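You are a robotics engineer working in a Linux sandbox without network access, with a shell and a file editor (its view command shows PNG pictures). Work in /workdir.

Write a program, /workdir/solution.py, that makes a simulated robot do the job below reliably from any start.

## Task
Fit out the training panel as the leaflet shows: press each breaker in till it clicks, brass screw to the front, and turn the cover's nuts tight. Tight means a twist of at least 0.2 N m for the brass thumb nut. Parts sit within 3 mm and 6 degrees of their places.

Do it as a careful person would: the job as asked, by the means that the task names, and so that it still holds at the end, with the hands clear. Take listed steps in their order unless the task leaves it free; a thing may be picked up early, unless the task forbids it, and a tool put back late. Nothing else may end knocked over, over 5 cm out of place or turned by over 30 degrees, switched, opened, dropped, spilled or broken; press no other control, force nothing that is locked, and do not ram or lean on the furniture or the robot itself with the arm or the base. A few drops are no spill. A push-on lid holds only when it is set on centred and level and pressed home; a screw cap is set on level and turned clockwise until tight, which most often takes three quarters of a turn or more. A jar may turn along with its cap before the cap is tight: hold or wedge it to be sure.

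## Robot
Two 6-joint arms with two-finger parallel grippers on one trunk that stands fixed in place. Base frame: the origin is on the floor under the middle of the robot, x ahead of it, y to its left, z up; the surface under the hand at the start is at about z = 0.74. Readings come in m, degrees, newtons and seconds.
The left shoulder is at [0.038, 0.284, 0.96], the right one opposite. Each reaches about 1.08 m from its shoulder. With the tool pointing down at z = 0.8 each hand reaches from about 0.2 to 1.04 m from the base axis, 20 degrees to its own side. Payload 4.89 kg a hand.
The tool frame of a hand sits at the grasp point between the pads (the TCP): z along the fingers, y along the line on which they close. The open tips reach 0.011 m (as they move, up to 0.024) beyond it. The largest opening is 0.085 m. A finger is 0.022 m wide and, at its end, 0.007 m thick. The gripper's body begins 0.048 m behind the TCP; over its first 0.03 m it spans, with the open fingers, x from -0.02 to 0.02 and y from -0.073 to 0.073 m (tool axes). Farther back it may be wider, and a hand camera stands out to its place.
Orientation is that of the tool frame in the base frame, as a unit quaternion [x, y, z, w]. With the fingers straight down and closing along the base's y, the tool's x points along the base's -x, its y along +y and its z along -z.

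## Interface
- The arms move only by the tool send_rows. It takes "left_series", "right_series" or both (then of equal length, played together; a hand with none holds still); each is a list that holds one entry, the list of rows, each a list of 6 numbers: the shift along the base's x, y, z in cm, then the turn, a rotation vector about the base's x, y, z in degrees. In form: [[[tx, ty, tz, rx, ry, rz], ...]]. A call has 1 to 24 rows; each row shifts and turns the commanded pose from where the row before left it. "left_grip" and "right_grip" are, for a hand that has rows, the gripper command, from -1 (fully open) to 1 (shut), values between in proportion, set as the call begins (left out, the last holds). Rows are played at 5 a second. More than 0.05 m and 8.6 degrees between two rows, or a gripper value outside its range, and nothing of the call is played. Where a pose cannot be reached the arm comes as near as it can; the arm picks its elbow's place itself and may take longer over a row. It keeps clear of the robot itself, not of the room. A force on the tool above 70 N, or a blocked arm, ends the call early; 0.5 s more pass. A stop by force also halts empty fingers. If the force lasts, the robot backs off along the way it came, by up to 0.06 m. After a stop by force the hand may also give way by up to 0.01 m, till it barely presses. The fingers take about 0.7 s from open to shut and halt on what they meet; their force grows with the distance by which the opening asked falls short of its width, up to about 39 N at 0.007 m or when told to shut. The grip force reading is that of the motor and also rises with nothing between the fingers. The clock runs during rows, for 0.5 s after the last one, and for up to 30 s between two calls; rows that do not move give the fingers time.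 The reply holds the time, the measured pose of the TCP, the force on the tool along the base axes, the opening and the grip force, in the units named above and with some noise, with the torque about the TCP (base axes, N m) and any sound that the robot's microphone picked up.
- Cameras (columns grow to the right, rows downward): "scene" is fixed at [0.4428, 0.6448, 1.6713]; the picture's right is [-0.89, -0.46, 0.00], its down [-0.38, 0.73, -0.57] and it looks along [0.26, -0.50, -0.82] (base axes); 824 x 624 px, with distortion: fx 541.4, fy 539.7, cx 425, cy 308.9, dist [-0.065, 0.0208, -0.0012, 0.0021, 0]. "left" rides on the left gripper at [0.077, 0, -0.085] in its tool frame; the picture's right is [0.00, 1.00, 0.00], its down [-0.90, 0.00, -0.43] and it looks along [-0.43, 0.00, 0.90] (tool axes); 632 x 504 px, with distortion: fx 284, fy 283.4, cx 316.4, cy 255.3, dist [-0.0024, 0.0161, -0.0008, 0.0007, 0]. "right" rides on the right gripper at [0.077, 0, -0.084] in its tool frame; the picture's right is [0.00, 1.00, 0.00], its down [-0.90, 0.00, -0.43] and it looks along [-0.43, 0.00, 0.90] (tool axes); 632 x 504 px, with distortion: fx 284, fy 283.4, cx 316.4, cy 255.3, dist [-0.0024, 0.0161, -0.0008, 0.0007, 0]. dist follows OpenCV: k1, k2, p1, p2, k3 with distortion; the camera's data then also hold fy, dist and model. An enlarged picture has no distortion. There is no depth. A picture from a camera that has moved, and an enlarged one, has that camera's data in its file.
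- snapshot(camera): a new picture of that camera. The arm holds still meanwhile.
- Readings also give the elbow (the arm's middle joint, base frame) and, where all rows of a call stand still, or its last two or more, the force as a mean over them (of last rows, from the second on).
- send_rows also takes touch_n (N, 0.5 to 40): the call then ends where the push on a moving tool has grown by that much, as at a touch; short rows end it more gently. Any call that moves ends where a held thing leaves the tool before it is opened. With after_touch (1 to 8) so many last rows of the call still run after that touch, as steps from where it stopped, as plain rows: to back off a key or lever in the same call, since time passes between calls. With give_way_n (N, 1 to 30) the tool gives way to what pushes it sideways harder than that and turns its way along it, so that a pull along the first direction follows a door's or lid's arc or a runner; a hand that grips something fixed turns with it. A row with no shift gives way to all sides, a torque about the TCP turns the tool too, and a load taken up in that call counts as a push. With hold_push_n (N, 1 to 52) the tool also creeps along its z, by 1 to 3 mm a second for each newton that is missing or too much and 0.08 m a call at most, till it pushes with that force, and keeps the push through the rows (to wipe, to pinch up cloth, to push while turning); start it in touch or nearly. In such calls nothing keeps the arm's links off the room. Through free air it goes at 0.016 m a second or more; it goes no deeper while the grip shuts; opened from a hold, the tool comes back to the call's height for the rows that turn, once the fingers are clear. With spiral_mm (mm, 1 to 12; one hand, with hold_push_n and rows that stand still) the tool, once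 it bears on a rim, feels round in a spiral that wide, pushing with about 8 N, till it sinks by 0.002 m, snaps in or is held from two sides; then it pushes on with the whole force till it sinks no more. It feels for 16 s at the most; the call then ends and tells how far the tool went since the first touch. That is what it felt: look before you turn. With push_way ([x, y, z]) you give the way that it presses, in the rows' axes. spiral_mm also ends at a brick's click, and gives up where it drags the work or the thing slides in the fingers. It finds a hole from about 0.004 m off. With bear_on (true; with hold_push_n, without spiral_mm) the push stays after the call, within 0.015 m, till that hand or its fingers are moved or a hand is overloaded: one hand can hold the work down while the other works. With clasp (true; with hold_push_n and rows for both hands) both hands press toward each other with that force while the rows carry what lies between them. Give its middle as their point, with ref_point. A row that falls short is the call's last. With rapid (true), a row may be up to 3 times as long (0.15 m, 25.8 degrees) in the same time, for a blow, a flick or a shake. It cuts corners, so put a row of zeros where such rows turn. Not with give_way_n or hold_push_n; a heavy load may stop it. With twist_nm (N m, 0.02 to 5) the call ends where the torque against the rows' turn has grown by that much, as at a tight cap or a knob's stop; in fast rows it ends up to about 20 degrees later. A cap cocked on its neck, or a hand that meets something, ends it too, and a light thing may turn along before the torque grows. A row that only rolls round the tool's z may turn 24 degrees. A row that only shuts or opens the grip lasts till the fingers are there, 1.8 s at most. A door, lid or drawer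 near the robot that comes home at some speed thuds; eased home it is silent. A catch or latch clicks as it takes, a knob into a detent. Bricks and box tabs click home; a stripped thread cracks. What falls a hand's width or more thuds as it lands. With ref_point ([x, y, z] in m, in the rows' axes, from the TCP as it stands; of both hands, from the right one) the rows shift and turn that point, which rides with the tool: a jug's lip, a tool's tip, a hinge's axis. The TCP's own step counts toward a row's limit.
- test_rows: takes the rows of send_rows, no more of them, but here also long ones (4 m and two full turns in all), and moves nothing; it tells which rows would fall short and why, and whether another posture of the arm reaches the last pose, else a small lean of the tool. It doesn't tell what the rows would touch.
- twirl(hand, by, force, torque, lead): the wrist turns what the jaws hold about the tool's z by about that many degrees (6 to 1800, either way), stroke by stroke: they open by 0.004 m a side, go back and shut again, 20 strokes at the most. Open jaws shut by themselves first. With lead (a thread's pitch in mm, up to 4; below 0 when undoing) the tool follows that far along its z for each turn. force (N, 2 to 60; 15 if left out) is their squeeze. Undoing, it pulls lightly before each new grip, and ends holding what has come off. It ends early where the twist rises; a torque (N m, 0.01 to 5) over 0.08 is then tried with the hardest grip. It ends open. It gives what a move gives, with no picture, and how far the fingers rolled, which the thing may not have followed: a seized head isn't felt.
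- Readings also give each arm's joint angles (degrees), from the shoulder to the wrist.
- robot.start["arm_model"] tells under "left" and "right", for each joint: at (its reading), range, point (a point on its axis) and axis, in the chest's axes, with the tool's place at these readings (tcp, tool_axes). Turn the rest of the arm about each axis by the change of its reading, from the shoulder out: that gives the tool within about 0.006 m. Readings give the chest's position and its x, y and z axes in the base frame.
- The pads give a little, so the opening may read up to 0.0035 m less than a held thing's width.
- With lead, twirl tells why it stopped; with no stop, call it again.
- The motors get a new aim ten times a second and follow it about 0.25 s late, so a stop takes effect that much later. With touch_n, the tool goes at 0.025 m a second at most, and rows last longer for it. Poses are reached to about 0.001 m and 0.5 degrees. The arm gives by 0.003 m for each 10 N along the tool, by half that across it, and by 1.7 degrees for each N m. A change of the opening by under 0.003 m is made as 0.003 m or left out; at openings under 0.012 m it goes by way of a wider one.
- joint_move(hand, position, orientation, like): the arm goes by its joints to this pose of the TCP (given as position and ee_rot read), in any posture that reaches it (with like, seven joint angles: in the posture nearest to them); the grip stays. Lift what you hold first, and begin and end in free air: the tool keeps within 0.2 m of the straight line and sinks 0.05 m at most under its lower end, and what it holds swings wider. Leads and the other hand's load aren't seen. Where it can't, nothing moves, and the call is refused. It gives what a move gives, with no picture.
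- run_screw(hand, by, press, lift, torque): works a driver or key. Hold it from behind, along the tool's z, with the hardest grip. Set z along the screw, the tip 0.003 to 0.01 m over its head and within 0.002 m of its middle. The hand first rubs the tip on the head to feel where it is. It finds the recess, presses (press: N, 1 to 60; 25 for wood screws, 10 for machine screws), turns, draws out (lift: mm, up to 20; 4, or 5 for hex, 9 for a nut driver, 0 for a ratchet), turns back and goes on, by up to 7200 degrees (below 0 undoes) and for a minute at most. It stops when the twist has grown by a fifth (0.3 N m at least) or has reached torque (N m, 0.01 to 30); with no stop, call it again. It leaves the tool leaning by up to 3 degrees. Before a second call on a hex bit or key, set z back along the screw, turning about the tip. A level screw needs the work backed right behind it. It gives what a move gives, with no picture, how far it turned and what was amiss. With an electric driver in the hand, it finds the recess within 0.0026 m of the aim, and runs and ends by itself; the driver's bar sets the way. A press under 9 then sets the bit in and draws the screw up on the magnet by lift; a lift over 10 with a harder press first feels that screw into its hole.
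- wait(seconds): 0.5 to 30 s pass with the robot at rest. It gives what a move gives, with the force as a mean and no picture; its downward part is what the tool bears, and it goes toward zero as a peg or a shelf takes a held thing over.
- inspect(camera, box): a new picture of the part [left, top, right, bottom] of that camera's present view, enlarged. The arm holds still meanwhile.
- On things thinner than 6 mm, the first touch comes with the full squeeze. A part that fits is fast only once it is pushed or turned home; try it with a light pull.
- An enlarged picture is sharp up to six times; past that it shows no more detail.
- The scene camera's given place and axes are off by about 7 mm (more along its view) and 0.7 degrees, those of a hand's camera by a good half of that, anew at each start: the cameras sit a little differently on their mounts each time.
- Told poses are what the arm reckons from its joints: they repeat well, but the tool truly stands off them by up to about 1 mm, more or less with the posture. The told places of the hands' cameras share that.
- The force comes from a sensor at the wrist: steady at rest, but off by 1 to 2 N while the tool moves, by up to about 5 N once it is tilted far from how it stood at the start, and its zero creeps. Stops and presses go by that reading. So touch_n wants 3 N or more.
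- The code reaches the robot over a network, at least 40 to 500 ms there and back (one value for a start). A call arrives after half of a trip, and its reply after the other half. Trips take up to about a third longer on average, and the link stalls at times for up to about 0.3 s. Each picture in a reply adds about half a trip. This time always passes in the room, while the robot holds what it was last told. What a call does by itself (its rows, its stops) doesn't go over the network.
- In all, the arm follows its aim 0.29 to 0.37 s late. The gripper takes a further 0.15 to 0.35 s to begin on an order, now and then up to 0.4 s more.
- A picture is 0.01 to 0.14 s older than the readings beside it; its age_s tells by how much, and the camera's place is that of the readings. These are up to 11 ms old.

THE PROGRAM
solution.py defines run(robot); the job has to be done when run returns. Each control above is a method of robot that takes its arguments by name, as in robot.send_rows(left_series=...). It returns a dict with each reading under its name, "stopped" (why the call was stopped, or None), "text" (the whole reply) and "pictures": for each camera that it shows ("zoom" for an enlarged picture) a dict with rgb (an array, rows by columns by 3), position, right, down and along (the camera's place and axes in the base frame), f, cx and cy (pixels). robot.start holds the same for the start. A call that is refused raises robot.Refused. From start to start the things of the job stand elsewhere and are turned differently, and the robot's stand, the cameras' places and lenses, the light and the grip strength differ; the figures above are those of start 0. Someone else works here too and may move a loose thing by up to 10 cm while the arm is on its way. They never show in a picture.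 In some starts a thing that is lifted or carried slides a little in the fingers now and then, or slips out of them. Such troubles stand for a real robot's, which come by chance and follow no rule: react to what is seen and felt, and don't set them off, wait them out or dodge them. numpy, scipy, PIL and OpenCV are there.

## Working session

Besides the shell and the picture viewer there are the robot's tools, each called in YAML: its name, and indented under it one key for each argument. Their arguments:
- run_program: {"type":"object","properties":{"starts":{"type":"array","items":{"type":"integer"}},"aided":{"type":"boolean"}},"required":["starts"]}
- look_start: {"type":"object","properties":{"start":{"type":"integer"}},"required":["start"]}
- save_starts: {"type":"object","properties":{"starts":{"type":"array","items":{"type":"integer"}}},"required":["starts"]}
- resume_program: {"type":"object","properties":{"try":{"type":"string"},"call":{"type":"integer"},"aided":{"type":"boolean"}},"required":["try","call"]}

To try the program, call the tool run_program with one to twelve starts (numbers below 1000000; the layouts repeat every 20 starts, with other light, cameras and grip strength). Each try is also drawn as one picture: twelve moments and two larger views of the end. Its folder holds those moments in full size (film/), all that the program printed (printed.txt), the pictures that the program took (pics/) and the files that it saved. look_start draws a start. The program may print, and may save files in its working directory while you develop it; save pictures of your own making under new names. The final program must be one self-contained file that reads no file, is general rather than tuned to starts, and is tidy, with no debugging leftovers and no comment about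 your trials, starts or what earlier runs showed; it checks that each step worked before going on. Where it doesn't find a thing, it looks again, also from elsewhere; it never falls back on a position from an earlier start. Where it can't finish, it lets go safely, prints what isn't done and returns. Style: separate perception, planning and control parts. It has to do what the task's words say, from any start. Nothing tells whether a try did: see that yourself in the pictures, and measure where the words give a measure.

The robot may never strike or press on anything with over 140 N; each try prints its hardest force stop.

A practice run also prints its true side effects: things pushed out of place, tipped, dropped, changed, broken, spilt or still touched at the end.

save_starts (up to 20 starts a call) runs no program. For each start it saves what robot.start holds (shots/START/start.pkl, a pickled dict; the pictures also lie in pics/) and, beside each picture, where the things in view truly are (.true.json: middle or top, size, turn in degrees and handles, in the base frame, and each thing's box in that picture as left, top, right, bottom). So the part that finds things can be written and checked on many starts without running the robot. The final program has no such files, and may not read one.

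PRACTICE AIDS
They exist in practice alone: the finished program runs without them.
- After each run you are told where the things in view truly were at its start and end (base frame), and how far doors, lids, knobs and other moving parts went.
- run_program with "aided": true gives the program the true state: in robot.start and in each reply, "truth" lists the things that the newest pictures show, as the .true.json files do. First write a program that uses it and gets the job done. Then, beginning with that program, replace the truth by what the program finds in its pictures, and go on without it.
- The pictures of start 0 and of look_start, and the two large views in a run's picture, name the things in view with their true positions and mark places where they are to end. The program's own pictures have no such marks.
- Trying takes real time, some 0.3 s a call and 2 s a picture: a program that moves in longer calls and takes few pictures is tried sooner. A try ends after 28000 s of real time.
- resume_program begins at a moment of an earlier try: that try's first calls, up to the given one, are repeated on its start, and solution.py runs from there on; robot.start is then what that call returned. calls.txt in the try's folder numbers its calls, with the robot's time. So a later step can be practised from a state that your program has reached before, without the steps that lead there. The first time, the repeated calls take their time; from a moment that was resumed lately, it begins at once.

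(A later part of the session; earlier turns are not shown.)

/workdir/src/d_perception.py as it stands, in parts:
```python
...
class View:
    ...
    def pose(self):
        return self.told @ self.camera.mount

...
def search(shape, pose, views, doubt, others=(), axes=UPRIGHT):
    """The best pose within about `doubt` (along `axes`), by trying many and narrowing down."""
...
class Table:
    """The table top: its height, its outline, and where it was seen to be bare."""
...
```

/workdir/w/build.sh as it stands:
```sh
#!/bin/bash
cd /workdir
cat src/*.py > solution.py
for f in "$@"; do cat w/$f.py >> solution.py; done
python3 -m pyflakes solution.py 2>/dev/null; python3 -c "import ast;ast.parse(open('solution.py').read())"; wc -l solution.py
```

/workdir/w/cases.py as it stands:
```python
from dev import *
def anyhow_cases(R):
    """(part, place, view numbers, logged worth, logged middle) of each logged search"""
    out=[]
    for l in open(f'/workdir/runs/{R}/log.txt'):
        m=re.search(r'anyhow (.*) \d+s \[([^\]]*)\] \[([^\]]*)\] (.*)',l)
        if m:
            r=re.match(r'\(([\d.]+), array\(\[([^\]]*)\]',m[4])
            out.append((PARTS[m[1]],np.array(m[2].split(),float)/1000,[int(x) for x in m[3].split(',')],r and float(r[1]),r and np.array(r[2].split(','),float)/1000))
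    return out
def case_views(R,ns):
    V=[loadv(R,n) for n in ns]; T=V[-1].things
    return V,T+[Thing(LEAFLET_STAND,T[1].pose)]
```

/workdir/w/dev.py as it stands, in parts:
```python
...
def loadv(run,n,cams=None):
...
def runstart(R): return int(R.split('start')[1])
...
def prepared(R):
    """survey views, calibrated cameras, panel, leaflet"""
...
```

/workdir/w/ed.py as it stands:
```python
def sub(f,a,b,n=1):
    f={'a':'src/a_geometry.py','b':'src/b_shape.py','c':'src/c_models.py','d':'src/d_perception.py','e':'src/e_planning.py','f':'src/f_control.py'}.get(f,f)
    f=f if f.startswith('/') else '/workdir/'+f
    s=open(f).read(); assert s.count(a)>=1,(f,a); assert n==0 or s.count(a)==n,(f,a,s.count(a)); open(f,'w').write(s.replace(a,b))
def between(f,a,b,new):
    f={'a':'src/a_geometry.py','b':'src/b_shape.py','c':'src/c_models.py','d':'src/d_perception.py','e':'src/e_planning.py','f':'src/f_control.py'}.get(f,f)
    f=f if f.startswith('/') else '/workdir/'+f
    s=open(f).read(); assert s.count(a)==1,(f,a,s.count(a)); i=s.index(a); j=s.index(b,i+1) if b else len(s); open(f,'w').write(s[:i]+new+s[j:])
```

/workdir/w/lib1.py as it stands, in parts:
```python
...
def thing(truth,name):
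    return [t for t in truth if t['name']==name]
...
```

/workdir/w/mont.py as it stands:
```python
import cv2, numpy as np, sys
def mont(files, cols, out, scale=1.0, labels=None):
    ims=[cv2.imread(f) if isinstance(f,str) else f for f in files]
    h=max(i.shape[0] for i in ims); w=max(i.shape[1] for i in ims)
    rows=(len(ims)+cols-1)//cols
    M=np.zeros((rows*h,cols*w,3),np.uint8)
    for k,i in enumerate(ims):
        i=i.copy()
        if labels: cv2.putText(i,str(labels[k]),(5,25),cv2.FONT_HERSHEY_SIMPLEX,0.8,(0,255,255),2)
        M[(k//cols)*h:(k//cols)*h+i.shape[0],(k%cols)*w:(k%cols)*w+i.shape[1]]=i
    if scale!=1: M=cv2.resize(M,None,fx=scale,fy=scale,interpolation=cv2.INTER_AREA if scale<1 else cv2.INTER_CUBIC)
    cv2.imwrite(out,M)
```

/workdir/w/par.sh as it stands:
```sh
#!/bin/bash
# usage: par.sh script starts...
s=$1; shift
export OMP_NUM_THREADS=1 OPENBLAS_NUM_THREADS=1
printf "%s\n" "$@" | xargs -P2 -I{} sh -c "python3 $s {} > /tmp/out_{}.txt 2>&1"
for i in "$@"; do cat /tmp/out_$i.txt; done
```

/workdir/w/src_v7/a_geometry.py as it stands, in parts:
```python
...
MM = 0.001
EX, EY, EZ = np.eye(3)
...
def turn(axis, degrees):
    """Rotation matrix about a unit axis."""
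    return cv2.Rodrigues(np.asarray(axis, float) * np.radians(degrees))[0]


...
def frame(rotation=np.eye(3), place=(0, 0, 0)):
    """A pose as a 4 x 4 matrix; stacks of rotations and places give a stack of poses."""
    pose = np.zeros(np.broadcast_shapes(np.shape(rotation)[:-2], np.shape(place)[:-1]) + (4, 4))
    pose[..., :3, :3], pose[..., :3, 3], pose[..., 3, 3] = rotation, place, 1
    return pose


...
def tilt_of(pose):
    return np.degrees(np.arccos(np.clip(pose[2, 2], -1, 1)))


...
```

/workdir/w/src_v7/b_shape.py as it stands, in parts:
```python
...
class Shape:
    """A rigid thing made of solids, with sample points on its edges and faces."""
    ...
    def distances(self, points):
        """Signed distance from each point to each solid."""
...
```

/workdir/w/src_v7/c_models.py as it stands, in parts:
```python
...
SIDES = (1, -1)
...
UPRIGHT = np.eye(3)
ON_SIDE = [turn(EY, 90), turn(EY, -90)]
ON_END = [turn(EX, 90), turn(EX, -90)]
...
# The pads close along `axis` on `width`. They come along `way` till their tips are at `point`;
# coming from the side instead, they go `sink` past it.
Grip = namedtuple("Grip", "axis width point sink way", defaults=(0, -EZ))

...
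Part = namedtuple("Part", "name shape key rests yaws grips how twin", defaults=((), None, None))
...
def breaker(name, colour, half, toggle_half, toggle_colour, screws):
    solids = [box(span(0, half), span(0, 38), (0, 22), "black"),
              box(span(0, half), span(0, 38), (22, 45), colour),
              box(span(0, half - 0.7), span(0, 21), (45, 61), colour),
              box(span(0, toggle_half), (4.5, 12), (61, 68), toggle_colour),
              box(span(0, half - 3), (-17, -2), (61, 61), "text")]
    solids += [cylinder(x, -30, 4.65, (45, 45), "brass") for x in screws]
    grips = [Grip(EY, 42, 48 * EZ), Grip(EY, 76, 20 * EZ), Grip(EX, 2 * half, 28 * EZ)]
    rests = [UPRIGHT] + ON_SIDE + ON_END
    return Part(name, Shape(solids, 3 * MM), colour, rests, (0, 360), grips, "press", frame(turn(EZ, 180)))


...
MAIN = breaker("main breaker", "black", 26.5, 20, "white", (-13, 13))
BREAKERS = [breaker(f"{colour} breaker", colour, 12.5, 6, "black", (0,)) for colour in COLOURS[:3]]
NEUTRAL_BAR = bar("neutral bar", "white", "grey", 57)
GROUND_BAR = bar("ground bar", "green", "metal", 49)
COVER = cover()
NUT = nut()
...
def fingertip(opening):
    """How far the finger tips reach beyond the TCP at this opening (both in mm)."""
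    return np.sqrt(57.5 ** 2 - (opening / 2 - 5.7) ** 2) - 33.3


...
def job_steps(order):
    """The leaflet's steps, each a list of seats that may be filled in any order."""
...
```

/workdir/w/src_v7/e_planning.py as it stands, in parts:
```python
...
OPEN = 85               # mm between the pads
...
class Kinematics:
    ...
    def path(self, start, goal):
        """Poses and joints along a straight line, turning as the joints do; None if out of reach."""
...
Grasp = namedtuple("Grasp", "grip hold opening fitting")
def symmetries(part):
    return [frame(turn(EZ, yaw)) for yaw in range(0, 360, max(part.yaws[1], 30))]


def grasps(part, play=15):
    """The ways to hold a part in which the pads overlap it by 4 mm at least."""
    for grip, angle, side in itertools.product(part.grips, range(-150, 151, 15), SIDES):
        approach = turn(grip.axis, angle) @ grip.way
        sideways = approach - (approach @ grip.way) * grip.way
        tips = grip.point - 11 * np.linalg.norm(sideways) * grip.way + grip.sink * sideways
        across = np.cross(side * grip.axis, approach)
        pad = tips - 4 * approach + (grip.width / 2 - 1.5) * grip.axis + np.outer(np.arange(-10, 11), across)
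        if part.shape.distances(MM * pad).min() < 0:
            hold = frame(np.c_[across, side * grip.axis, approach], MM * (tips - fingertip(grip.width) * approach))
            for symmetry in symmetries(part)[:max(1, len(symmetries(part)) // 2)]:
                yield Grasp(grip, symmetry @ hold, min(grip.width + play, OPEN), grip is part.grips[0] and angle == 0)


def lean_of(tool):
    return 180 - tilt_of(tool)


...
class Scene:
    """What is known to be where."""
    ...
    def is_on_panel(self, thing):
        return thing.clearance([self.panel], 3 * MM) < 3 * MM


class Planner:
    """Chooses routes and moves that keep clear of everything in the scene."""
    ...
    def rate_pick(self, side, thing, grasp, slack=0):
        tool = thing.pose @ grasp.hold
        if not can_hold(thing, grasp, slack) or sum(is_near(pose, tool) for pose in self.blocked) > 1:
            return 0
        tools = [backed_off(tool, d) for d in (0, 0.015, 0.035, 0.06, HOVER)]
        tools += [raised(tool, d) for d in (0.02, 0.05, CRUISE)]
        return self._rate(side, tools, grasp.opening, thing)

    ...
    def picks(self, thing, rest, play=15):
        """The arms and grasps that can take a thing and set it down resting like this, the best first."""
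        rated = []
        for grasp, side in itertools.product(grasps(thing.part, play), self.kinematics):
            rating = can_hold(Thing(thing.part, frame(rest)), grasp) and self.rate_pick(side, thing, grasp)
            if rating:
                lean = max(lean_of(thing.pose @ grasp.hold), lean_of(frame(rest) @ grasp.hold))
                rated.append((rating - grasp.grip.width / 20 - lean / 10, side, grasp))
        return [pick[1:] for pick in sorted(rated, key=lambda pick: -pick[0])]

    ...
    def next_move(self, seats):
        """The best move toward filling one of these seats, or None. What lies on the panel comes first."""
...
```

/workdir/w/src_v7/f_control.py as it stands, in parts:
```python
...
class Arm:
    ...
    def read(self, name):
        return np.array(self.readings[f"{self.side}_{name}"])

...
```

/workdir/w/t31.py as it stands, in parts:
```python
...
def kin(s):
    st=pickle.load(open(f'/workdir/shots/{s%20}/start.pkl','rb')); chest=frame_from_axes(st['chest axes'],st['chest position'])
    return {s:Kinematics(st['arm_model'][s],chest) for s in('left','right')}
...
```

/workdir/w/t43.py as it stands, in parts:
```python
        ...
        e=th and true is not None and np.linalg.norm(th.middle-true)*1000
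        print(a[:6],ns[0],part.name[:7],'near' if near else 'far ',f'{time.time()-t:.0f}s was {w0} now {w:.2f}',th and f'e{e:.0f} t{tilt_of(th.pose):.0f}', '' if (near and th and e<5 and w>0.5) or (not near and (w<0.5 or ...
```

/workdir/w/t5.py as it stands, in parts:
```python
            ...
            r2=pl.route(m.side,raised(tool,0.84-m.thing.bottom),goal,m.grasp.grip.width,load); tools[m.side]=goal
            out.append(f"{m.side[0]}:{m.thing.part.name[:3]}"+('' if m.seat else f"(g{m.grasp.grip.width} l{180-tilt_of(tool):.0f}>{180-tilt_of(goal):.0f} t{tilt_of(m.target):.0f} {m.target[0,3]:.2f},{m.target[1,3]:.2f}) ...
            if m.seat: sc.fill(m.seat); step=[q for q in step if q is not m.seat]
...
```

View /workdir/w/o.png

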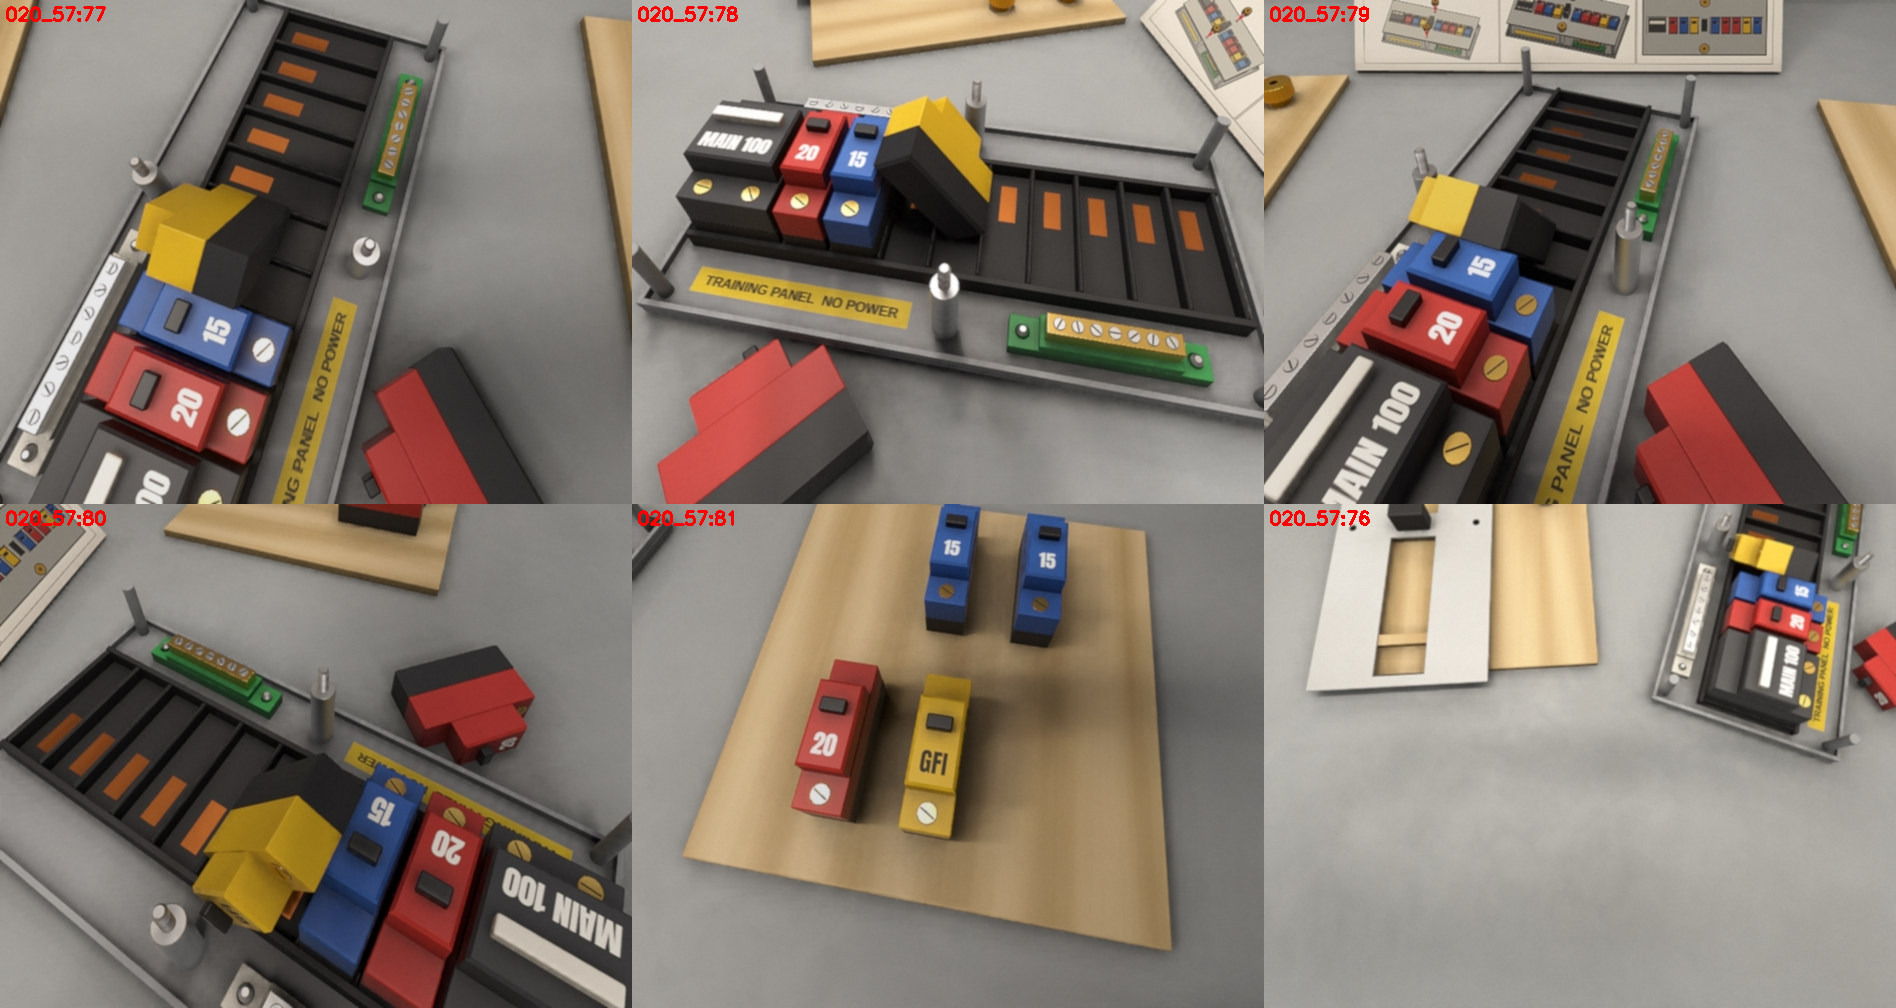

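```bash
cd /workdir/w && cat t31.py | head -12; cat > t48.py <<'EOF'
# planning for every logged stray: how many ways are there, and does the chain of relays end at a seat?
from cases import *
from t31 import kin
for a in sys.argv[1:]:
    R,*flt=a.split(':'); R=R.replace('_','_start'); S,cams,P,L=prepared(R); tab=Table(S,P.pose[2,3]); seen=set()
    for part,place,ns,w0,m0 in anyhow_cases(R):
        if not w0 or w0<0.5 or (flt and str(ns[0]) not in flt): continue
        key=(part.name,*np.round(m0/0.01))
        if key in seen or not os.path.exists(f'/workdir/runs/{R}/v{ns[-1]+1}.pkl'): continue
        seen.add(key)
        for k in range(1,14):
            v=loadv(R,ns[-1]+k); T=[t for t in v.things if t.part is part and np.linalg.norm(t.middle-m0)<0.004]
            if T and len(v.things)>=17-len(v.seats)-(v.load is not None): break
        if not T: continue
        th=T[0]; sc=Scene(); sc.panel,sc.leaflet,*sc.loose=v.things; sc.table=tab
        if tilt_of(th.pose)<3 and not sc.is_on_panel(th): continue
        sc.loose=[q for q in sc.loose if q.part is not part or q is th]
        pl=Planner(sc,kin(runstart(R))); seats=[s for s in sum(job_steps([BREAKERS[i] for i in (0,1,2,1,0,0,2,1)]),[]) if s.part is part and not any(np.allclose(s.place,q.place) for q in v.seats)][:1]
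        t=time.time(); txt=f'{a[:6]} {ns[0]} {part.name[:7]} t{tilt_of(th.pose):.0f} {"panel" if sc.is_on_panel(th) else "table"} ways {sum(pl.rate_pick(s,th,g)>0 for g in grasps(part) for s in pl.kinematics)}:'
        for _ in range(4):
            m=pl.next_move(seats)
            txt+=' NONE' if not m else f' {m.side[0]}{m.grasp.grip.width:g}/{lean_of(m.thing.pose@m.grasp.hold):.0f}->'+('seat' if m.seat else f't{tilt_of(m.target):.0f}')
            if not m or m.seat: break
            m.thing.pose=m.target
        print(txt,f'{time.time()-t:.0f}s',flush=True)
EOF
time ./par.sh t48.py 020_57 020_55 020_42 020_48 020_51 020_43 017_56 017_46 017_45 017_41 | tee /tmp/plan_before.txt
```

```text
from dev import *
def kin(s):
    st=pickle.load(open(f'/workdir/shots/{s%20}/start.pkl','rb')); chest=frame_from_axes(st['chest axes'],st['chest position'])
    return {s:Kinematics(st['arm_model'][s],chest) for s in('left','right')}
if __name__=='__main__':
    K=kin(24); v=loadv('012_start24',70); P=v.things[0]; g=[t for t in v.things if t.part is GROUND_BAR][0]
    sc=Scene(); sc.panel,sc.leaflet,*sc.loose=v.things; S,*_=prepared('012_start24'); sc.table=Table(S,0.74); pl=Planner(sc,K)
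    g.pose=levelled(g); seat=job_steps(BREAKERS*3)[0][1]
    m=next(filter(None,pl.relays([(g,seat)]))); print(m.side,m.target[:3,3])
    tool=raised(m.target@m.grasp.hold,0.1); j=K[m.side].solve(tool); print(tool,j); print(K[m.side].forward(j)[1]); print(K[m.side].link_points(j)[-4:])
    v=loadv('012_start20',51); g=[t for t in v.things if t.part is MAIN][0]; K=kin(20)
    p=raised(g.pose@[q for q in grasps(MAIN) if q.fitting and abs(yaw_of(g.pose@q.hold@inverse(v.tool)))<20][0].hold,0.075)@frame(turn(EX,21.2)@turn(EY,16.6/3))
020_57 56 red bre t90 table ways 9: r76/45->t90 r42/30->t0 l42/0->seat 2s
Traceback (most recent call last):
  File "/workdir/w/t48.py", line 12, in <module>
    v=loadv(R,ns[-1]+k); T=[t for t in v.things if t.part is part and np.linalg.norm(t.middle-m0)<0.004]
  File "/workdir/w/dev.py", line 26, in loadv
    d=pickle.load(open(f'/workdir/runs/{run}/v{n}.pkl','rb')); p=dict(d['picture']); p['rgb']=cv2.imdecode(p['rgb'],1)
                  ~~~~^^^^^^^^^^^^^^^^^^^^^^^^^^^^^^^^^^^^^^
FileNotFoundError: [Errno 2] No such file or directory: '/workdir/runs/020_start55/v180.pkl'
Traceback (most recent call last):
  File "/workdir/w/t48.py", line 12, in <module>
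    v=loadv(R,ns[-1]+k); T=[t for t in v.things if t.part is part and np.linalg.norm(t.middle-m0)<0.004]
  File "/workdir/w/dev.py", line 26, in loadv
    d=pickle.load(open(f'/workdir/runs/{run}/v{n}.pkl','rb')); p=dict(d['picture']); p['rgb']=cv2.imdecode(p['rgb'],1)
                  ~~~~^^^^^^^^^^^^^^^^^^^^^^^^^^^^^^^^^^^^^^
FileNotFoundError: [Errno 2] No such file or directory: '/workdir/runs/020_start42/v150.pkl'
Traceback (most recent call last):
  File "/workdir/w/t48.py", line 12, in <module>
    v=loadv(R,ns[-1]+k); T=[t for t in v.things if t.part is part and np.linalg.norm(t.middle-m0)<0.004]
  File "/workdir/w/dev.py", line 26, in loadv
    d=pickle.load(open(f'/workdir/runs/{run}/v{n}.pkl','rb')); p=dict(d['picture']); p['rgb']=cv2.imdecode(p['rgb'],1)
                  ~~~~^^^^^^^^^^^^^^^^^^^^^^^^^^^^^^^^^^^^^^
FileNotFoundError: [Errno 2] No such file or directory: '/workdir/runs/020_start48/v188.pkl'
Traceback (most recent call last):
  File "/workdir/w/t48.py", line 12, in <module>
    v=loadv(R,ns[-1]+k); T=[t for t in v.things if t.part is part and np.linalg.norm(t.middle-m0)<0.004]
  File "/workdir/w/dev.py", line 26, in loadv
    d=pickle.load(open(f'/workdir/runs/{run}/v{n}.pkl','rb')); p=dict(d['picture']); p['rgb']=cv2.imdecode(p['rgb'],1)
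                  ~~~~^^^^^^^^^^^^^^^^^^^^^^^^^^^^^^^^^^^^^^
FileNotFoundError: [Errno 2] No such file or directory: '/workdir/runs/020_start51/v140.pkl'
017_56 136 red bre t90 table ways 32: r42/45->t0 r42/0->seat 1s
017_46 92 blue br t90 table ways 7: r42/30->t90 l42/45->t0 l42/0->seat 2s
Traceback (most recent call last):
  File "/workdir/w/t48.py", line 12, in <module>
    v=loadv(R,ns[-1]+k); T=[t for t in v.things if t.part is part and np.linalg.norm(t.middle-m0)<0.004]
  File "/workdir/w/dev.py", line 26, in loadv
    d=pickle.load(open(f'/workdir/runs/{run}/v{n}.pkl','rb')); p=dict(d['picture']); p['rgb']=cv2.imdecode(p['rgb'],1)
                  ~~~~^^^^^^^^^^^^^^^^^^^^^^^^^^^^^^^^^^^^^^
FileNotFoundError: [Errno 2] No such file or directory: '/workdir/runs/017_start46/v249.pkl'
Traceback (most recent call last):
  File "/workdir/w/t48.py", line 12, in <module>
    v=loadv(R,ns[-1]+k); T=[t for t in v.things if t.part is part and np.linalg.norm(t.middle-m0)<0.004]
  File "/workdir/w/dev.py", line 26, in loadv
    d=pickle.load(open(f'/workdir/runs/{run}/v{n}.pkl','rb')); p=dict(d['picture']); p['rgb']=cv2.imdecode(p['rgb'],1)
                  ~~~~^^^^^^^^^^^^^^^^^^^^^^^^^^^^^^^^^^^^^^
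FileNotFoundError: [Errno 2] No such file or directory: '/workdir/runs/017_start45/v223.pkl'
Traceback (most recent call last):
  File "/workdir/w/t48.py", line 12, in <module>
    v=loadv(R,ns[-1]+k); T=[t for t in v.things if t.part is part and np.linalg.norm(t.middle-m0)<0.004]
  File "/workdir/w/dev.py", line 26, in loadv
    d=pickle.load(open(f'/workdir/runs/{run}/v{n}.pkl','rb')); p=dict(d['picture']); p['rgb']=cv2.imdecode(p['rgb'],1)
                  ~~~~^^^^^^^^^^^^^^^^^^^^^^^^^^^^^^^^^^^^^^
FileNotFoundError: [Errno 2] No such file or directory: '/workdir/runs/017_start41/v151.pkl'
real	2m25.676s
user	4m31.079s
sys	0m3.252s
```

```bash
cd /workdir/w && python3 - <<'EOF'
from ed import *
between('w/t48.py','        for k in range(1,14):','        if not T: continue','''        m=re.search(r'anyhow [^\\n]*\\[%d,.*?MOVE.*? view (\\d+)'%ns[0],open(f'/workdir/runs/{R}/log.txt').read(),re.S)
        if not m: continue
        v=loadv(R,int(m[1])); T=[t for t in v.things if t.part is part and np.linalg.norm(t.middle-m0)<0.004]
''')
EOF
time ./par.sh t48.py 020_57 020_55 020_42 020_48 020_51 020_43 017_56 017_46 017_45 017_41 | tee /tmp/plan_before.txt
```

```text
020_57 39 main br t0 panel ways 78: l42/0->seat 2s
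020_57 56 red bre t90 table ways 8: r76/45->t90 r42/30->t0 r42/0->seat 2s
020_57 77 yellow  t90 panel ways 0: NONE 1s
020_55 43 neutral t0 panel ways 32: l10/0->seat 1s
020_55 117 red bre t90 table ways 32: r42/45->t0 r42/0->seat 1s
020_55 139 red bre t90 panel ways 28: l76/30->t0 l42/0->seat 2s
020_55 164 cover t5 panel ways 26: l34/5->seat 1s
020_42 66 blue br t49 panel ways 32: l42/43->t90 l76/30->t0 r42/0->seat 21s
020_42 85 red bre t0 panel ways 46: r42/0->seat 2s
020_42 100 red bre t90 table ways 44: r42/45->t0 r42/0->seat 2s
020_42 134 cover t21 panel ways 20: l34/21->seat 1s
020_48 31 neutral t0 panel ways 35: l10/0->seat 1s
020_48 76 main br t90 panel ways 16: l76/0->t90 r42/30->t0 l42/0->seat 3s
020_48 105 yellow  t0 panel ways 45: r42/0->seat 1s
020_48 126 red bre t47 panel ways 39: r76/17->t0 r42/0->seat 2s
020_48 153 blue br t90 table ways 38: r42/45->t0 r42/0->seat 1s
020_48 172 cover t4 panel ways 22: r34/4->seat 1s
020_51 35 neutral t63 panel ways 14: l82/13->t90 r82/30->t0 l10/0->seat 7s
020_51 70 blue br t90 panel ways 15: r42/45->t0 l42/0->seat 1s
020_51 134 thumb n t0 panel ways 227: l26/0->seat 7s
020_43 35 ground  t87 panel ways 43: l66/29->t0 l10/0->seat 2s
020_43 68 blue br t90 panel ways 44: r42/30->t0 l42/0->seat 2s
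020_43 88 yellow  t90 panel ways 46: r42/30->t0 r42/0->seat 2s
020_43 124 red bre t54 panel ways 33: r76/25->t0 r42/0->seat 2s
020_43 143 red bre t9 panel ways 48: r42/9->seat 1s
020_43 166 yellow  t90 table ways 46: r42/45->t0 r42/0->seat 1s
017_56 31 neutral t18 panel ways 20: l10/18->seat 1s
017_56 48 ground  t90 panel ways 47: l25.5/0->t90 l66/30->t0 l10/0->seat 4s
017_56 61 ground  t90 panel ways 44: l66/30->t0 l10/0->seat 2s
017_56 84 main br t11 panel ways 57: l42/11->seat 2s
017_56 113 blue br t90 panel ways 34: r42/45->t0 r42/0->seat 1s
017_56 136 red bre t90 table ways 32: r42/45->t0 r42/0->seat 1s
017_56 149 yellow  t41 table ways 31: r42/41->seat 1s
017_56 172 red bre t21 panel ways 6: r42/21->seat 1s
017_46 31 neutral t90 table ways 84: l25.5/0->t90 l82/30->t0 r10/0->seat 7s
017_46 77 blue br t90 panel ways 22: l76/30->t0 r42/0->seat 1s
017_46 92 blue br t90 table ways 11: r42/15->t90 r42/30->t0 l42/0->seat 2s
017_46 110 yellow  t151 panel ways 6: r42/9->t90 r42/45->t0 r42/0->seat 2s
017_46 165 yellow  t73 panel ways 28: l42/32->t90 l42/45->t0 l42/0->seat 4s
017_46 179 yellow  t73 panel ways 20: r42/13->t0 l42/0->seat 1s
017_46 191 yellow  t70 panel ways 24: l42/25->t0 l42/0->seat 1s
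017_46 241 thumb n t0 panel ways 145: l26/0->seat 5s
017_45 43 neutral t0 panel ways 39: l10/0->seat 1s
017_45 81 main br t90 table ways 2: r76/60->t90 r42/45->t0 r42/0->seat 2s
017_45 127 red bre t49 panel ways 38: r42/19->t0 r42/0->seat 3s
017_45 163 red bre t14 panel ways 37: l42/14->seat 2s
017_45 198 thumb n t0 panel ways 261: l26/0->seat 7s
017_41 60 blue br t15 panel ways 40: l42/15->seat 1s
017_41 120 blue br t3 panel ways 54: r42/3->seat 1s
017_41 141 thumb n t0 panel ways 179: l26/0->seat 5s
real	1m20.977s
user	2m29.085s
sys	0m1.476s
```

```bash
cd /workdir/w && python3 - <<'EOF'
from ed import *
sub('c','''# coming from the side instead, they go `sink` past it.
Grip = namedtuple("Grip", "axis width point sink way", defaults=(0, -EZ))''','''# coming from the side instead, they go `sink` past it. An `awkward` grip serves only where no other does.
Grip = namedtuple("Grip", "axis width point sink way awkward", defaults=(0, -EZ, False))''')
sub('c','''    rests = [UPRIGHT] + ON_SIDE + ON_END
    return Part(name, Shape(solids, 3 * MM), colour, rests''','''    grips += [Grip(EZ, 61, 30.5 * EZ, 0, EY, True), Grip(EX, 2 * half, 18 * EZ, 0, EZ, True)]
    grips += [Grip(axis, width, np.array([0, -24 * end, 22.5]), 0, end * EY, True)
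              for axis, width in ((EX, 2 * half), (EZ, 45)) for end in SIDES]
    rests = [UPRIGHT] + ON_SIDE + ON_END
    return Part(name, Shape(solids, 3 * MM), colour, rests''')
between('e','def grasps(part, play=15):','def lean_of(tool):','''def grasps(part, play=15):
    """The ways to hold a part in which the pads overlap it by 4 mm at least and the fingers meet no more of it."""
    for grip, angle, side in itertools.product(part.grips, range(-150, 151, 15), SIDES):
        approach = turn(grip.axis, angle) @ grip.way
        sideways = approach - (approach @ grip.way) * grip.way
        tips = grip.point - 11 * np.linalg.norm(sideways) * grip.way + grip.sink * sideways
        across = np.cross(side * grip.axis, approach)
        line = tips + np.outer(np.arange(-10, 11), across)
        pad = line - 4 * approach + (grip.width / 2 - 1.5) * grip.axis
        finger = np.concatenate([line - back * approach + (grip.width / 2 + 2) * grip.axis for back in (0, 12, 24, 36)])
        if part.shape.distances(MM * pad).min() < 0 < part.shape.distances(MM * finger).min():
            hold = frame(np.c_[across, side * grip.axis, approach], MM * (tips - fingertip(grip.width) * approach))
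            for symmetry in symmetries(part)[:max(1, len(symmetries(part)) // 2)]:
                yield Grasp(grip, symmetry @ hold, min(grip.width + play, OPEN), grip is part.grips[0] and angle == 0)


''')
sub('e','rated.append((rating - grasp.grip.width / 20 - lean / 10, side, grasp))','rated.append((rating - grasp.grip.width / 20 - lean / 10 - 20 * grasp.grip.awkward, side, grasp))')
EOF
python3 - <<'EOF'
from dev import *
for p in (BREAKERS[0],MAIN,NEUTRAL_BAR,COVER,NUT):
    G=list(grasps(p)); print(p.name,len(G))
    for g in p.grips: print('   ',g.axis,g.width,g.point,g.way,sorted({round(np.degrees(np.arccos(np.clip(q.hold[:3,2]@g.way,-1,1)))) for q in G if q.grip is g}))
EOF
time ./par.sh t48.py 020_57 020_55 020_42 020_48 020_51 020_43 017_56 017_46 017_45 017_41 > /tmp/plan_after.txt; cat /tmp/plan_after.txt
```

```text
red breaker 330
    [0. 1. 0.] 42 [ 0.  0. 48.] [-0. -0. -1.] [0, 15, 30, 45, 60, 75, 90, 105]
    [0. 1. 0.] 76 [ 0.  0. 20.] [-0. -0. -1.] [0, 15, 30, 45, 60, 75, 90, 105, 120, 135, 150]
    [1. 0. 0.] 25.0 [ 0.  0. 28.] [-0. -0. -1.] [0, 15, 30, 45, 60, 75, 90, 105, 120, 135, 150]
    [0. 0. 1.] 61 [ 0.   0.  30.5] [0. 1. 0.] [0, 15, 30, 45, 60, 75, 90, 105]
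    [1. 0. 0.] 25.0 [ 0.  0. 18.] [0. 0. 1.] [0, 15, 30, 45, 60, 75, 90, 105, 120, 135, 150]
    [1. 0. 0.] 25.0 [  0.  -24.   22.5] [0. 1. 0.] [0, 15, 30, 45, 60, 75, 90, 105, 120, 135, 150]
    [1. 0. 0.] 25.0 [ 0.  24.  22.5] [-0. -1. -0.] [0, 15, 30, 45, 60, 75, 90, 105, 120, 135, 150]
    [0. 0. 1.] 45 [  0.  -24.   22.5] [0. 1. 0.] [0, 15, 30, 45, 60, 75, 90, 105]
    [0. 0. 1.] 45 [ 0.  24.  22.5] [-0. -1. -0.] [0, 15, 30, 45, 60, 75, 90, 105]
main breaker 318
    [0. 1. 0.] 42 [ 0.  0. 48.] [-0. -0. -1.] [0, 15, 30, 45, 60, 75, 90]
    [0. 1. 0.] 76 [ 0.  0. 20.] [-0. -0. -1.] [0, 15, 30, 45, 60, 75, 90, 105, 120, 135, 150]
    [1. 0. 0.] 53.0 [ 0.  0. 28.] [-0. -0. -1.] [0, 15, 30, 45, 60, 75, 90, 105, 120, 135, 150]
    [0. 0. 1.] 61 [ 0.   0.  30.5] [0. 1. 0.] [0, 15, 30, 45, 60, 75, 90, 105]
    [1. 0. 0.] 53.0 [ 0.  0. 18.] [0. 0. 1.] [0, 15, 30, 45, 60, 75, 90, 105, 120, 135, 150]
    [1. 0. 0.] 53.0 [  0.  -24.   22.5] [0. 1. 0.] [0, 15, 30, 45, 60, 75, 90, 105, 120, 135, 150]
    [1. 0. 0.] 53.0 [ 0.  24.  22.5] [-0. -1. -0.] [0, 15, 30, 45, 60, 75, 90, 105, 120, 135, 150]
    [0. 0. 1.] 45 [  0.  -24.   22.5] [0. 1. 0.] [0, 15, 30, 45, 60, 75, 90]
    [0. 0. 1.] 45 [ 0.  24.  22.5] [-0. -1. -0.] [0, 15, 30, 45, 60, 75, 90]
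neutral bar 312
    [0. 1. 0.] 10 [ 0.   0.  16.5] [-0. -0. -1.] [0, 15, 30, 45, 60, 75, 90]
    [1. 0. 0.] 82 [ 0.  0. 16.] [-0. -0. -1.] [0, 15, 30, 45, 60, 75, 90, 105, 120]
    [0. 0. 1.] 25.5 [ 0.   3.  12.5] [0. 1. 0.] [0, 15, 30, 45, 60, 75, 90, 105, 120, 135, 150]
    [0. 0. 1.] 25.5 [ 0.  -3.  12.5] [-0. -1. -0.] [0, 15, 30, 45, 60, 75, 90, 105, 120, 135, 150]
    [0. 0. 1.] 25.5 [-22.    3.   12.5] [0. 1. 0.] [0, 15, 30, 45, 60, 75, 90, 105, 120, 135, 150]
    [0. 0. 1.] 25.5 [-22.   -3.   12.5] [-0. -1. -0.] [0, 15, 30, 45, 60, 75, 90, 105, 120, 135, 150]
    [0. 0. 1.] 25.5 [22.   3.  12.5] [0. 1. 0.] [0, 15, 30, 45, 60, 75, 90, 105, 120, 135, 150]
    [0. 0. 1.] 25.5 [22.  -3.  12.5] [-0. -1. -0.] [0, 15, 30, 45, 60, 75, 90, 105, 120, 135, 150]
cover 38
    [0. 1. 0.] 34 [ 0.  0. 12.] [-0. -0. -1.] [0, 15, 30, 45, 60, 75, 90, 105, 120, 135]
thumb nut 468
    [0. 1. 0.] 26 [0.  0.  8.5] [-0. -0. -1.] [0, 15, 30, 45, 60, 75, 90, 105, 120, 135, 150]
    [0. 1. 0.] 26 [0. 0. 3.] [-0. -0. -1.] [15, 30, 45, 60, 75, 90, 105, 120, 135]
020_57 39 main br t0 panel ways 140: l42/0->seat 3s
020_57 56 red bre t90 table ways 40: r76/45->t90 r42/30->t0 r42/0->seat 3s
020_57 77 yellow  t90 panel ways 23: r45/27->t90 r76/30->t0 r42/0->seat 3s
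020_55 43 neutral t0 panel ways 32: l10/0->seat 1s
020_55 117 red bre t90 table ways 57: r42/45->t0 r42/0->seat 2s
020_55 139 red bre t90 panel ways 49: l76/30->t0 l42/0->seat 2s
020_55 164 cover t5 panel ways 26: l34/5->seat 1s
020_42 66 blue br t49 panel ways 39: l42/43->t90 l76/30->t0 r42/0->seat 35s
020_42 85 red bre t0 panel ways 46: r42/0->seat 3s
020_42 100 red bre t90 table ways 86: r42/45->t0 r42/0->seat 2s
020_42 134 cover t21 panel ways 20: l34/21->seat 1s
020_48 31 neutral t0 panel ways 35: l10/0->seat 2s
020_48 76 main br t90 panel ways 50: l76/0->t90 r42/30->t0 l42/0->seat 7s
020_48 105 yellow  t0 panel ways 67: r42/0->seat 2s
020_48 126 red bre t47 panel ways 39: r76/17->t0 r42/0->seat 3s
020_48 153 blue br t90 table ways 63: r42/45->t0 r42/0->seat 2s
020_48 172 cover t4 panel ways 22: r34/4->seat 1s
020_51 35 neutral t63 panel ways 14: l82/13->t90 r82/30->t0 l10/0->seat 8s
020_51 70 blue br t90 panel ways 59: r42/45->t0 l42/0->seat 3s
020_51 134 thumb n t0 panel ways 227: l26/0->seat 6s
020_43 35 ground  t87 panel ways 41: l66/29->t0 l10/0->seat 2s
020_43 68 blue br t90 panel ways 70: r42/30->t0 l42/0->seat 3s
020_43 88 yellow  t90 panel ways 88: r42/30->t0 r42/0->seat 3s
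020_43 124 red bre t54 panel ways 47: r76/25->t0 r42/0->seat 3s
020_43 143 red bre t9 panel ways 48: r42/9->seat 2s
020_43 166 yellow  t90 table ways 79: r42/45->t0 r42/0->seat 2s
017_56 31 neutral t18 panel ways 20: l10/18->seat 1s
017_56 48 ground  t90 panel ways 47: l25.5/0->t90 l66/30->t0 l10/0->seat 5s
017_56 61 ground  t90 panel ways 44: l66/30->t0 l10/0->seat 2s
017_56 84 main br t11 panel ways 97: l42/11->seat 3s
017_56 113 blue br t90 panel ways 70: r42/45->t0 r42/0->seat 3s
017_56 136 red bre t90 table ways 48: r42/45->t0 r42/0->seat 2s
017_56 149 yellow  t41 table ways 35: r42/41->seat 2s
017_56 172 red bre t21 panel ways 27: r42/21->seat 2s
017_46 31 neutral t90 table ways 84: l25.5/0->t90 l82/30->t0 r10/0->seat 9s
017_46 77 blue br t90 panel ways 31: l76/30->t0 r42/0->seat 2s
017_46 92 blue br t90 table ways 36: r42/15->t90 r42/30->t0 l42/0->seat 4s
017_46 110 yellow  t151 panel ways 19: r76/9->t90 r42/45->t0 r42/0->seat 3s
017_46 165 yellow  t73 panel ways 73: l42/32->t90 l42/45->t0 l42/0->seat 7s
017_46 179 yellow  t73 panel ways 58: r42/13->t0 l42/0->seat 2s
017_46 191 yellow  t70 panel ways 61: l42/25->t0 l42/0->seat 2s
017_46 241 thumb n t0 panel ways 145: l26/0->seat 6s
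017_45 43 neutral t0 panel ways 39: l10/0->seat 2s
017_45 81 main br t90 table ways 17: r76/60->t90 r42/45->t0 r42/0->seat 5s
017_45 127 red bre t49 panel ways 62: r42/19->t0 r42/0->seat 4s
017_45 163 red bre t14 panel ways 37: l42/14->seat 2s
017_45 198 thumb n t0 panel ways 261: l26/0->seat 6s
017_41 60 blue br t15 panel ways 40: l42/15->seat 2s
017_41 120 blue br t3 panel ways 64: r42/3->seat 2s
017_41 141 thumb n t0 panel ways 179: l26/0->seat 7s
real	1m45.691s
user	3m23.860s
sys	0m1.386s
```

```bash
cd /workdir/w && python3 - <<'EOF'
from ed import *
sub('e','if part.shape.distances(MM * pad).min() < 0 < part.shape.distances(MM * finger).min():','if part.shape.distances(MM * pad).min() < 0 and part.shape.distances(MM * finger).min() > 0.9 * MM:')
EOF
python3 - <<'EOF'
from dev import *
for p in (BREAKERS[0],NEUTRAL_BAR,GROUND_BAR):
    G=list(grasps(p)); print(p.name,len(G))
    for g in p.grips[:3]: print('   ',g.axis,g.width,g.point,g.way,sorted({round(np.degrees(np.arccos(np.clip(q.hold[:3,2]@g.way,-1,1)))) for q in G if q.grip is g}))
EOF
sed -i "s/^cams=.*/cams={s:[(x['mount'],x['colour']) for x in ds+[pickle.load(open(f'\/workdir\/runs\/{R}\/v{views[-1]+k}.pkl','rb')) for k in range(1,9)] if x['side']==s][-1] for s in ('left','right')}/" mkresume.py
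grep -n -A4 "DROP yellow" ../runs/020_start57/log.txt | cut -c1-140; python3 mkresume.py 020_57 232 "yellow breaker" 0.655,-0.11,0.85 && ./build.sh debug resume
```

```text
red breaker 318
    [0. 1. 0.] 42 [ 0.  0. 48.] [-0. -0. -1.] [0, 15, 30, 45, 60, 75, 90]
    [0. 1. 0.] 76 [ 0.  0. 20.] [-0. -0. -1.] [0, 15, 30, 45, 60, 75, 90, 105, 120, 135, 150]
    [1. 0. 0.] 25.0 [ 0.  0. 28.] [-0. -0. -1.] [0, 15, 30, 45, 60, 75, 90, 105, 120, 135, 150]
neutral bar 308
    [0. 1. 0.] 10 [ 0.   0.  16.5] [-0. -0. -1.] [0, 15, 30, 45, 60, 75, 90]
    [1. 0. 0.] 82 [ 0.  0. 16.] [-0. -0. -1.] [0, 15, 30, 45, 60, 75, 90, 105]
    [0. 0. 1.] 25.5 [ 0.   3.  12.5] [0. 1. 0.] [0, 15, 30, 45, 60, 75, 90, 105, 120, 135, 150]
ground bar 308
    [0. 1. 0.] 10 [ 0.   0.  16.5] [-0. -0. -1.] [0, 15, 30, 45, 60, 75, 90]
    [1. 0. 0.] 66 [ 0.  0. 16.] [-0. -0. -1.] [0, 15, 30, 45, 60, 75, 90, 105]
    [0. 0. 1.] 25.5 [ 0.   3.  12.5] [0. 1. 0.] [0, 15, 30, 45, 60, 75, 90, 105, 120, 135, 150]
322: 229  593.2 DROP yellow breaker 38
323- 230  595.1     r send_ 1 {'right_grip': -0.08} at [ -9.1 -32.6 174.1] F [-0.2 -0.3  0.2] w 46.0   
324- 230  595.1 MISHAP ('dropped on purpose',)
325- 231  596.6     r send_ 1 {'right_grip': -0.27} at [ -9.1 -32.6 174.1] F [-0.2  0.2  0.4] w 54.1   
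326- 232  599.4     r send_ 10 {} at [ -9.7 -33.  258.6] F [-0.5 -0.2 -0.1] w 54.1   
2059 solution.py
```

resume_program:
  try: "020_start57"
  call: 232

```text
start 57: the program ran to its end; ended at 1556 s after 258 calls; force stops 0; side effects: none; picture: runs/021_start57/film.png
truly, at the start (base frame, m): training panel middle [0.673, -0.081, 0.776], turned -19.0 degrees; neutral bar middle [0.651, 0.149, 0.762], turned 4.0 degrees; ground bar middle [0.613, 0.1, 0.762], turned -160.0 degrees; panel cover middle [0.716, 0.278, 0.774], turned 3.0 degrees; main breaker middle [0.76, -0.352, 0.783], turned -99.0 degrees; twenty amp breaker middle [0.636, -0.37, 0.783], turned -99.0 degrees; fifteen amp breaker middle [0.74, -0.485, 0.783], turned -99.0 degrees; ground fault breaker middle [0.732, -0.54, 0.783], turned -99.0 degrees; fifteen amp breaker middle [0.748, -0.429, 0.783], turned -99.0 degrees; twenty amp breaker middle [0.62, -0.473, 0.783], turned -99.0 degrees; twenty amp breaker middle [0.644, -0.318, 0.783], turned -99.0 degrees; ground fault breaker middle [0.628, -0.421, 0.783], turned -99.0 degrees; fifteen amp breaker middle [0.613, -0.524, 0.783], turned -99.0 degrees; brass thumb nut middle [0.758, 0.146, 0.759], turned -87.0 degrees; brass thumb nut middle [0.828, 0.15, 0.759], turned -87.0 degrees; breaker board middle [0.69, -0.431, 0.744], turned -99.0 degrees
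truly, at the end (base frame, m): training panel middle [0.673, -0.081, 0.776], turned -19.0 degrees; neutral bar middle [0.616, 0.004, 0.761], turned -19.0 degrees; ground bar middle [0.731, -0.166, 0.761], turned 161.0 degrees; panel cover middle [0.673, -0.082, 0.812], turned -19.0 degrees; main breaker middle [0.554, -0.04, 0.784], turned -19.0 degrees; twenty amp breaker middle [0.726, -0.099, 0.784], turned -19.0 degrees; fifteen amp breaker middle [0.7, -0.09, 0.784], turned -19.0 degrees; ground fault breaker middle [0.779, -0.118, 0.784], turned -19.0 degrees; fifteen amp breaker middle [0.806, -0.127, 0.784], turned -19.0 degrees; twenty amp breaker middle [0.753, -0.108, 0.784], turned -19.0 degrees; twenty amp breaker middle [0.594, -0.053, 0.784], turned -19.0 degrees; ground fault breaker middle [0.647, -0.072, 0.784], turned -19.0 degrees; fifteen amp breaker middle [0.62, -0.063, 0.784], turned -19.0 degrees; brass thumb nut middle [0.653, -0.139, 0.809], turned -153.0 degrees; brass thumb nut middle [0.694, -0.022, 0.809], turned -126.0 degrees; folded blue t-shirt middle [0.503, 0.706, 0.769], turned -89.0 degrees
True
The panel is fitted out.
```

```bash
cd /workdir && w/build.sh && awk 'length>120{print FILENAME":"FNR": "length}' src/*.py; python3 - <<'EOF'
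import ast,re,collections
s=open('/workdir/solution.py').read(); t=ast.parse(s)
names=[n.name for n in ast.walk(t) if isinstance(n,(ast.FunctionDef,ast.ClassDef))]
names+=[n.id for n in ast.walk(t) if isinstance(n,ast.Name) and isinstance(n.ctx,ast.Store) and n.id.isupper()]
names+=[n.attr for n in ast.walk(t) if isinstance(n,ast.Attribute) and isinstance(n.ctx,ast.Store)]
print([n for n in set(names) if len(re.findall(r'\b'+n+r'\b',s))<2])
for f in ast.walk(t):
    if isinstance(f,ast.FunctionDef):
        st={n.id for n in ast.walk(f) if isinstance(n,ast.Name) and isinstance(n.ctx,ast.Store)}|{a.arg for a in f.args.args}
        ld={n.id for n in ast.walk(f) if isinstance(n,ast.Name) and isinstance(n.ctx,ast.Load)}
        if st-ld-{'_','self'}: print(f.name,st-ld-{'_','self'})
EOF
python3 -m pyflakes --version; grep -n -i -E "start|trial|run [0-9]|debug" solution.py | grep "#\|\"\"\"" 
```

```text
1985 solution.py
[]
1299:        """Tool poses that lead up from the start, across, and down to the goal; None if there is no way."""
python3.13: No module named pyflakes
```

```bash
cd /workdir && rm -rf w/src_v8 && cp -r src w/src_v8 && tail -5 solution.py
```

```text
        print("Not done: " + ", ".join(missing) if missing else "The panel is fitted out.")


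def run(robot):
    Job(robot).run()
```

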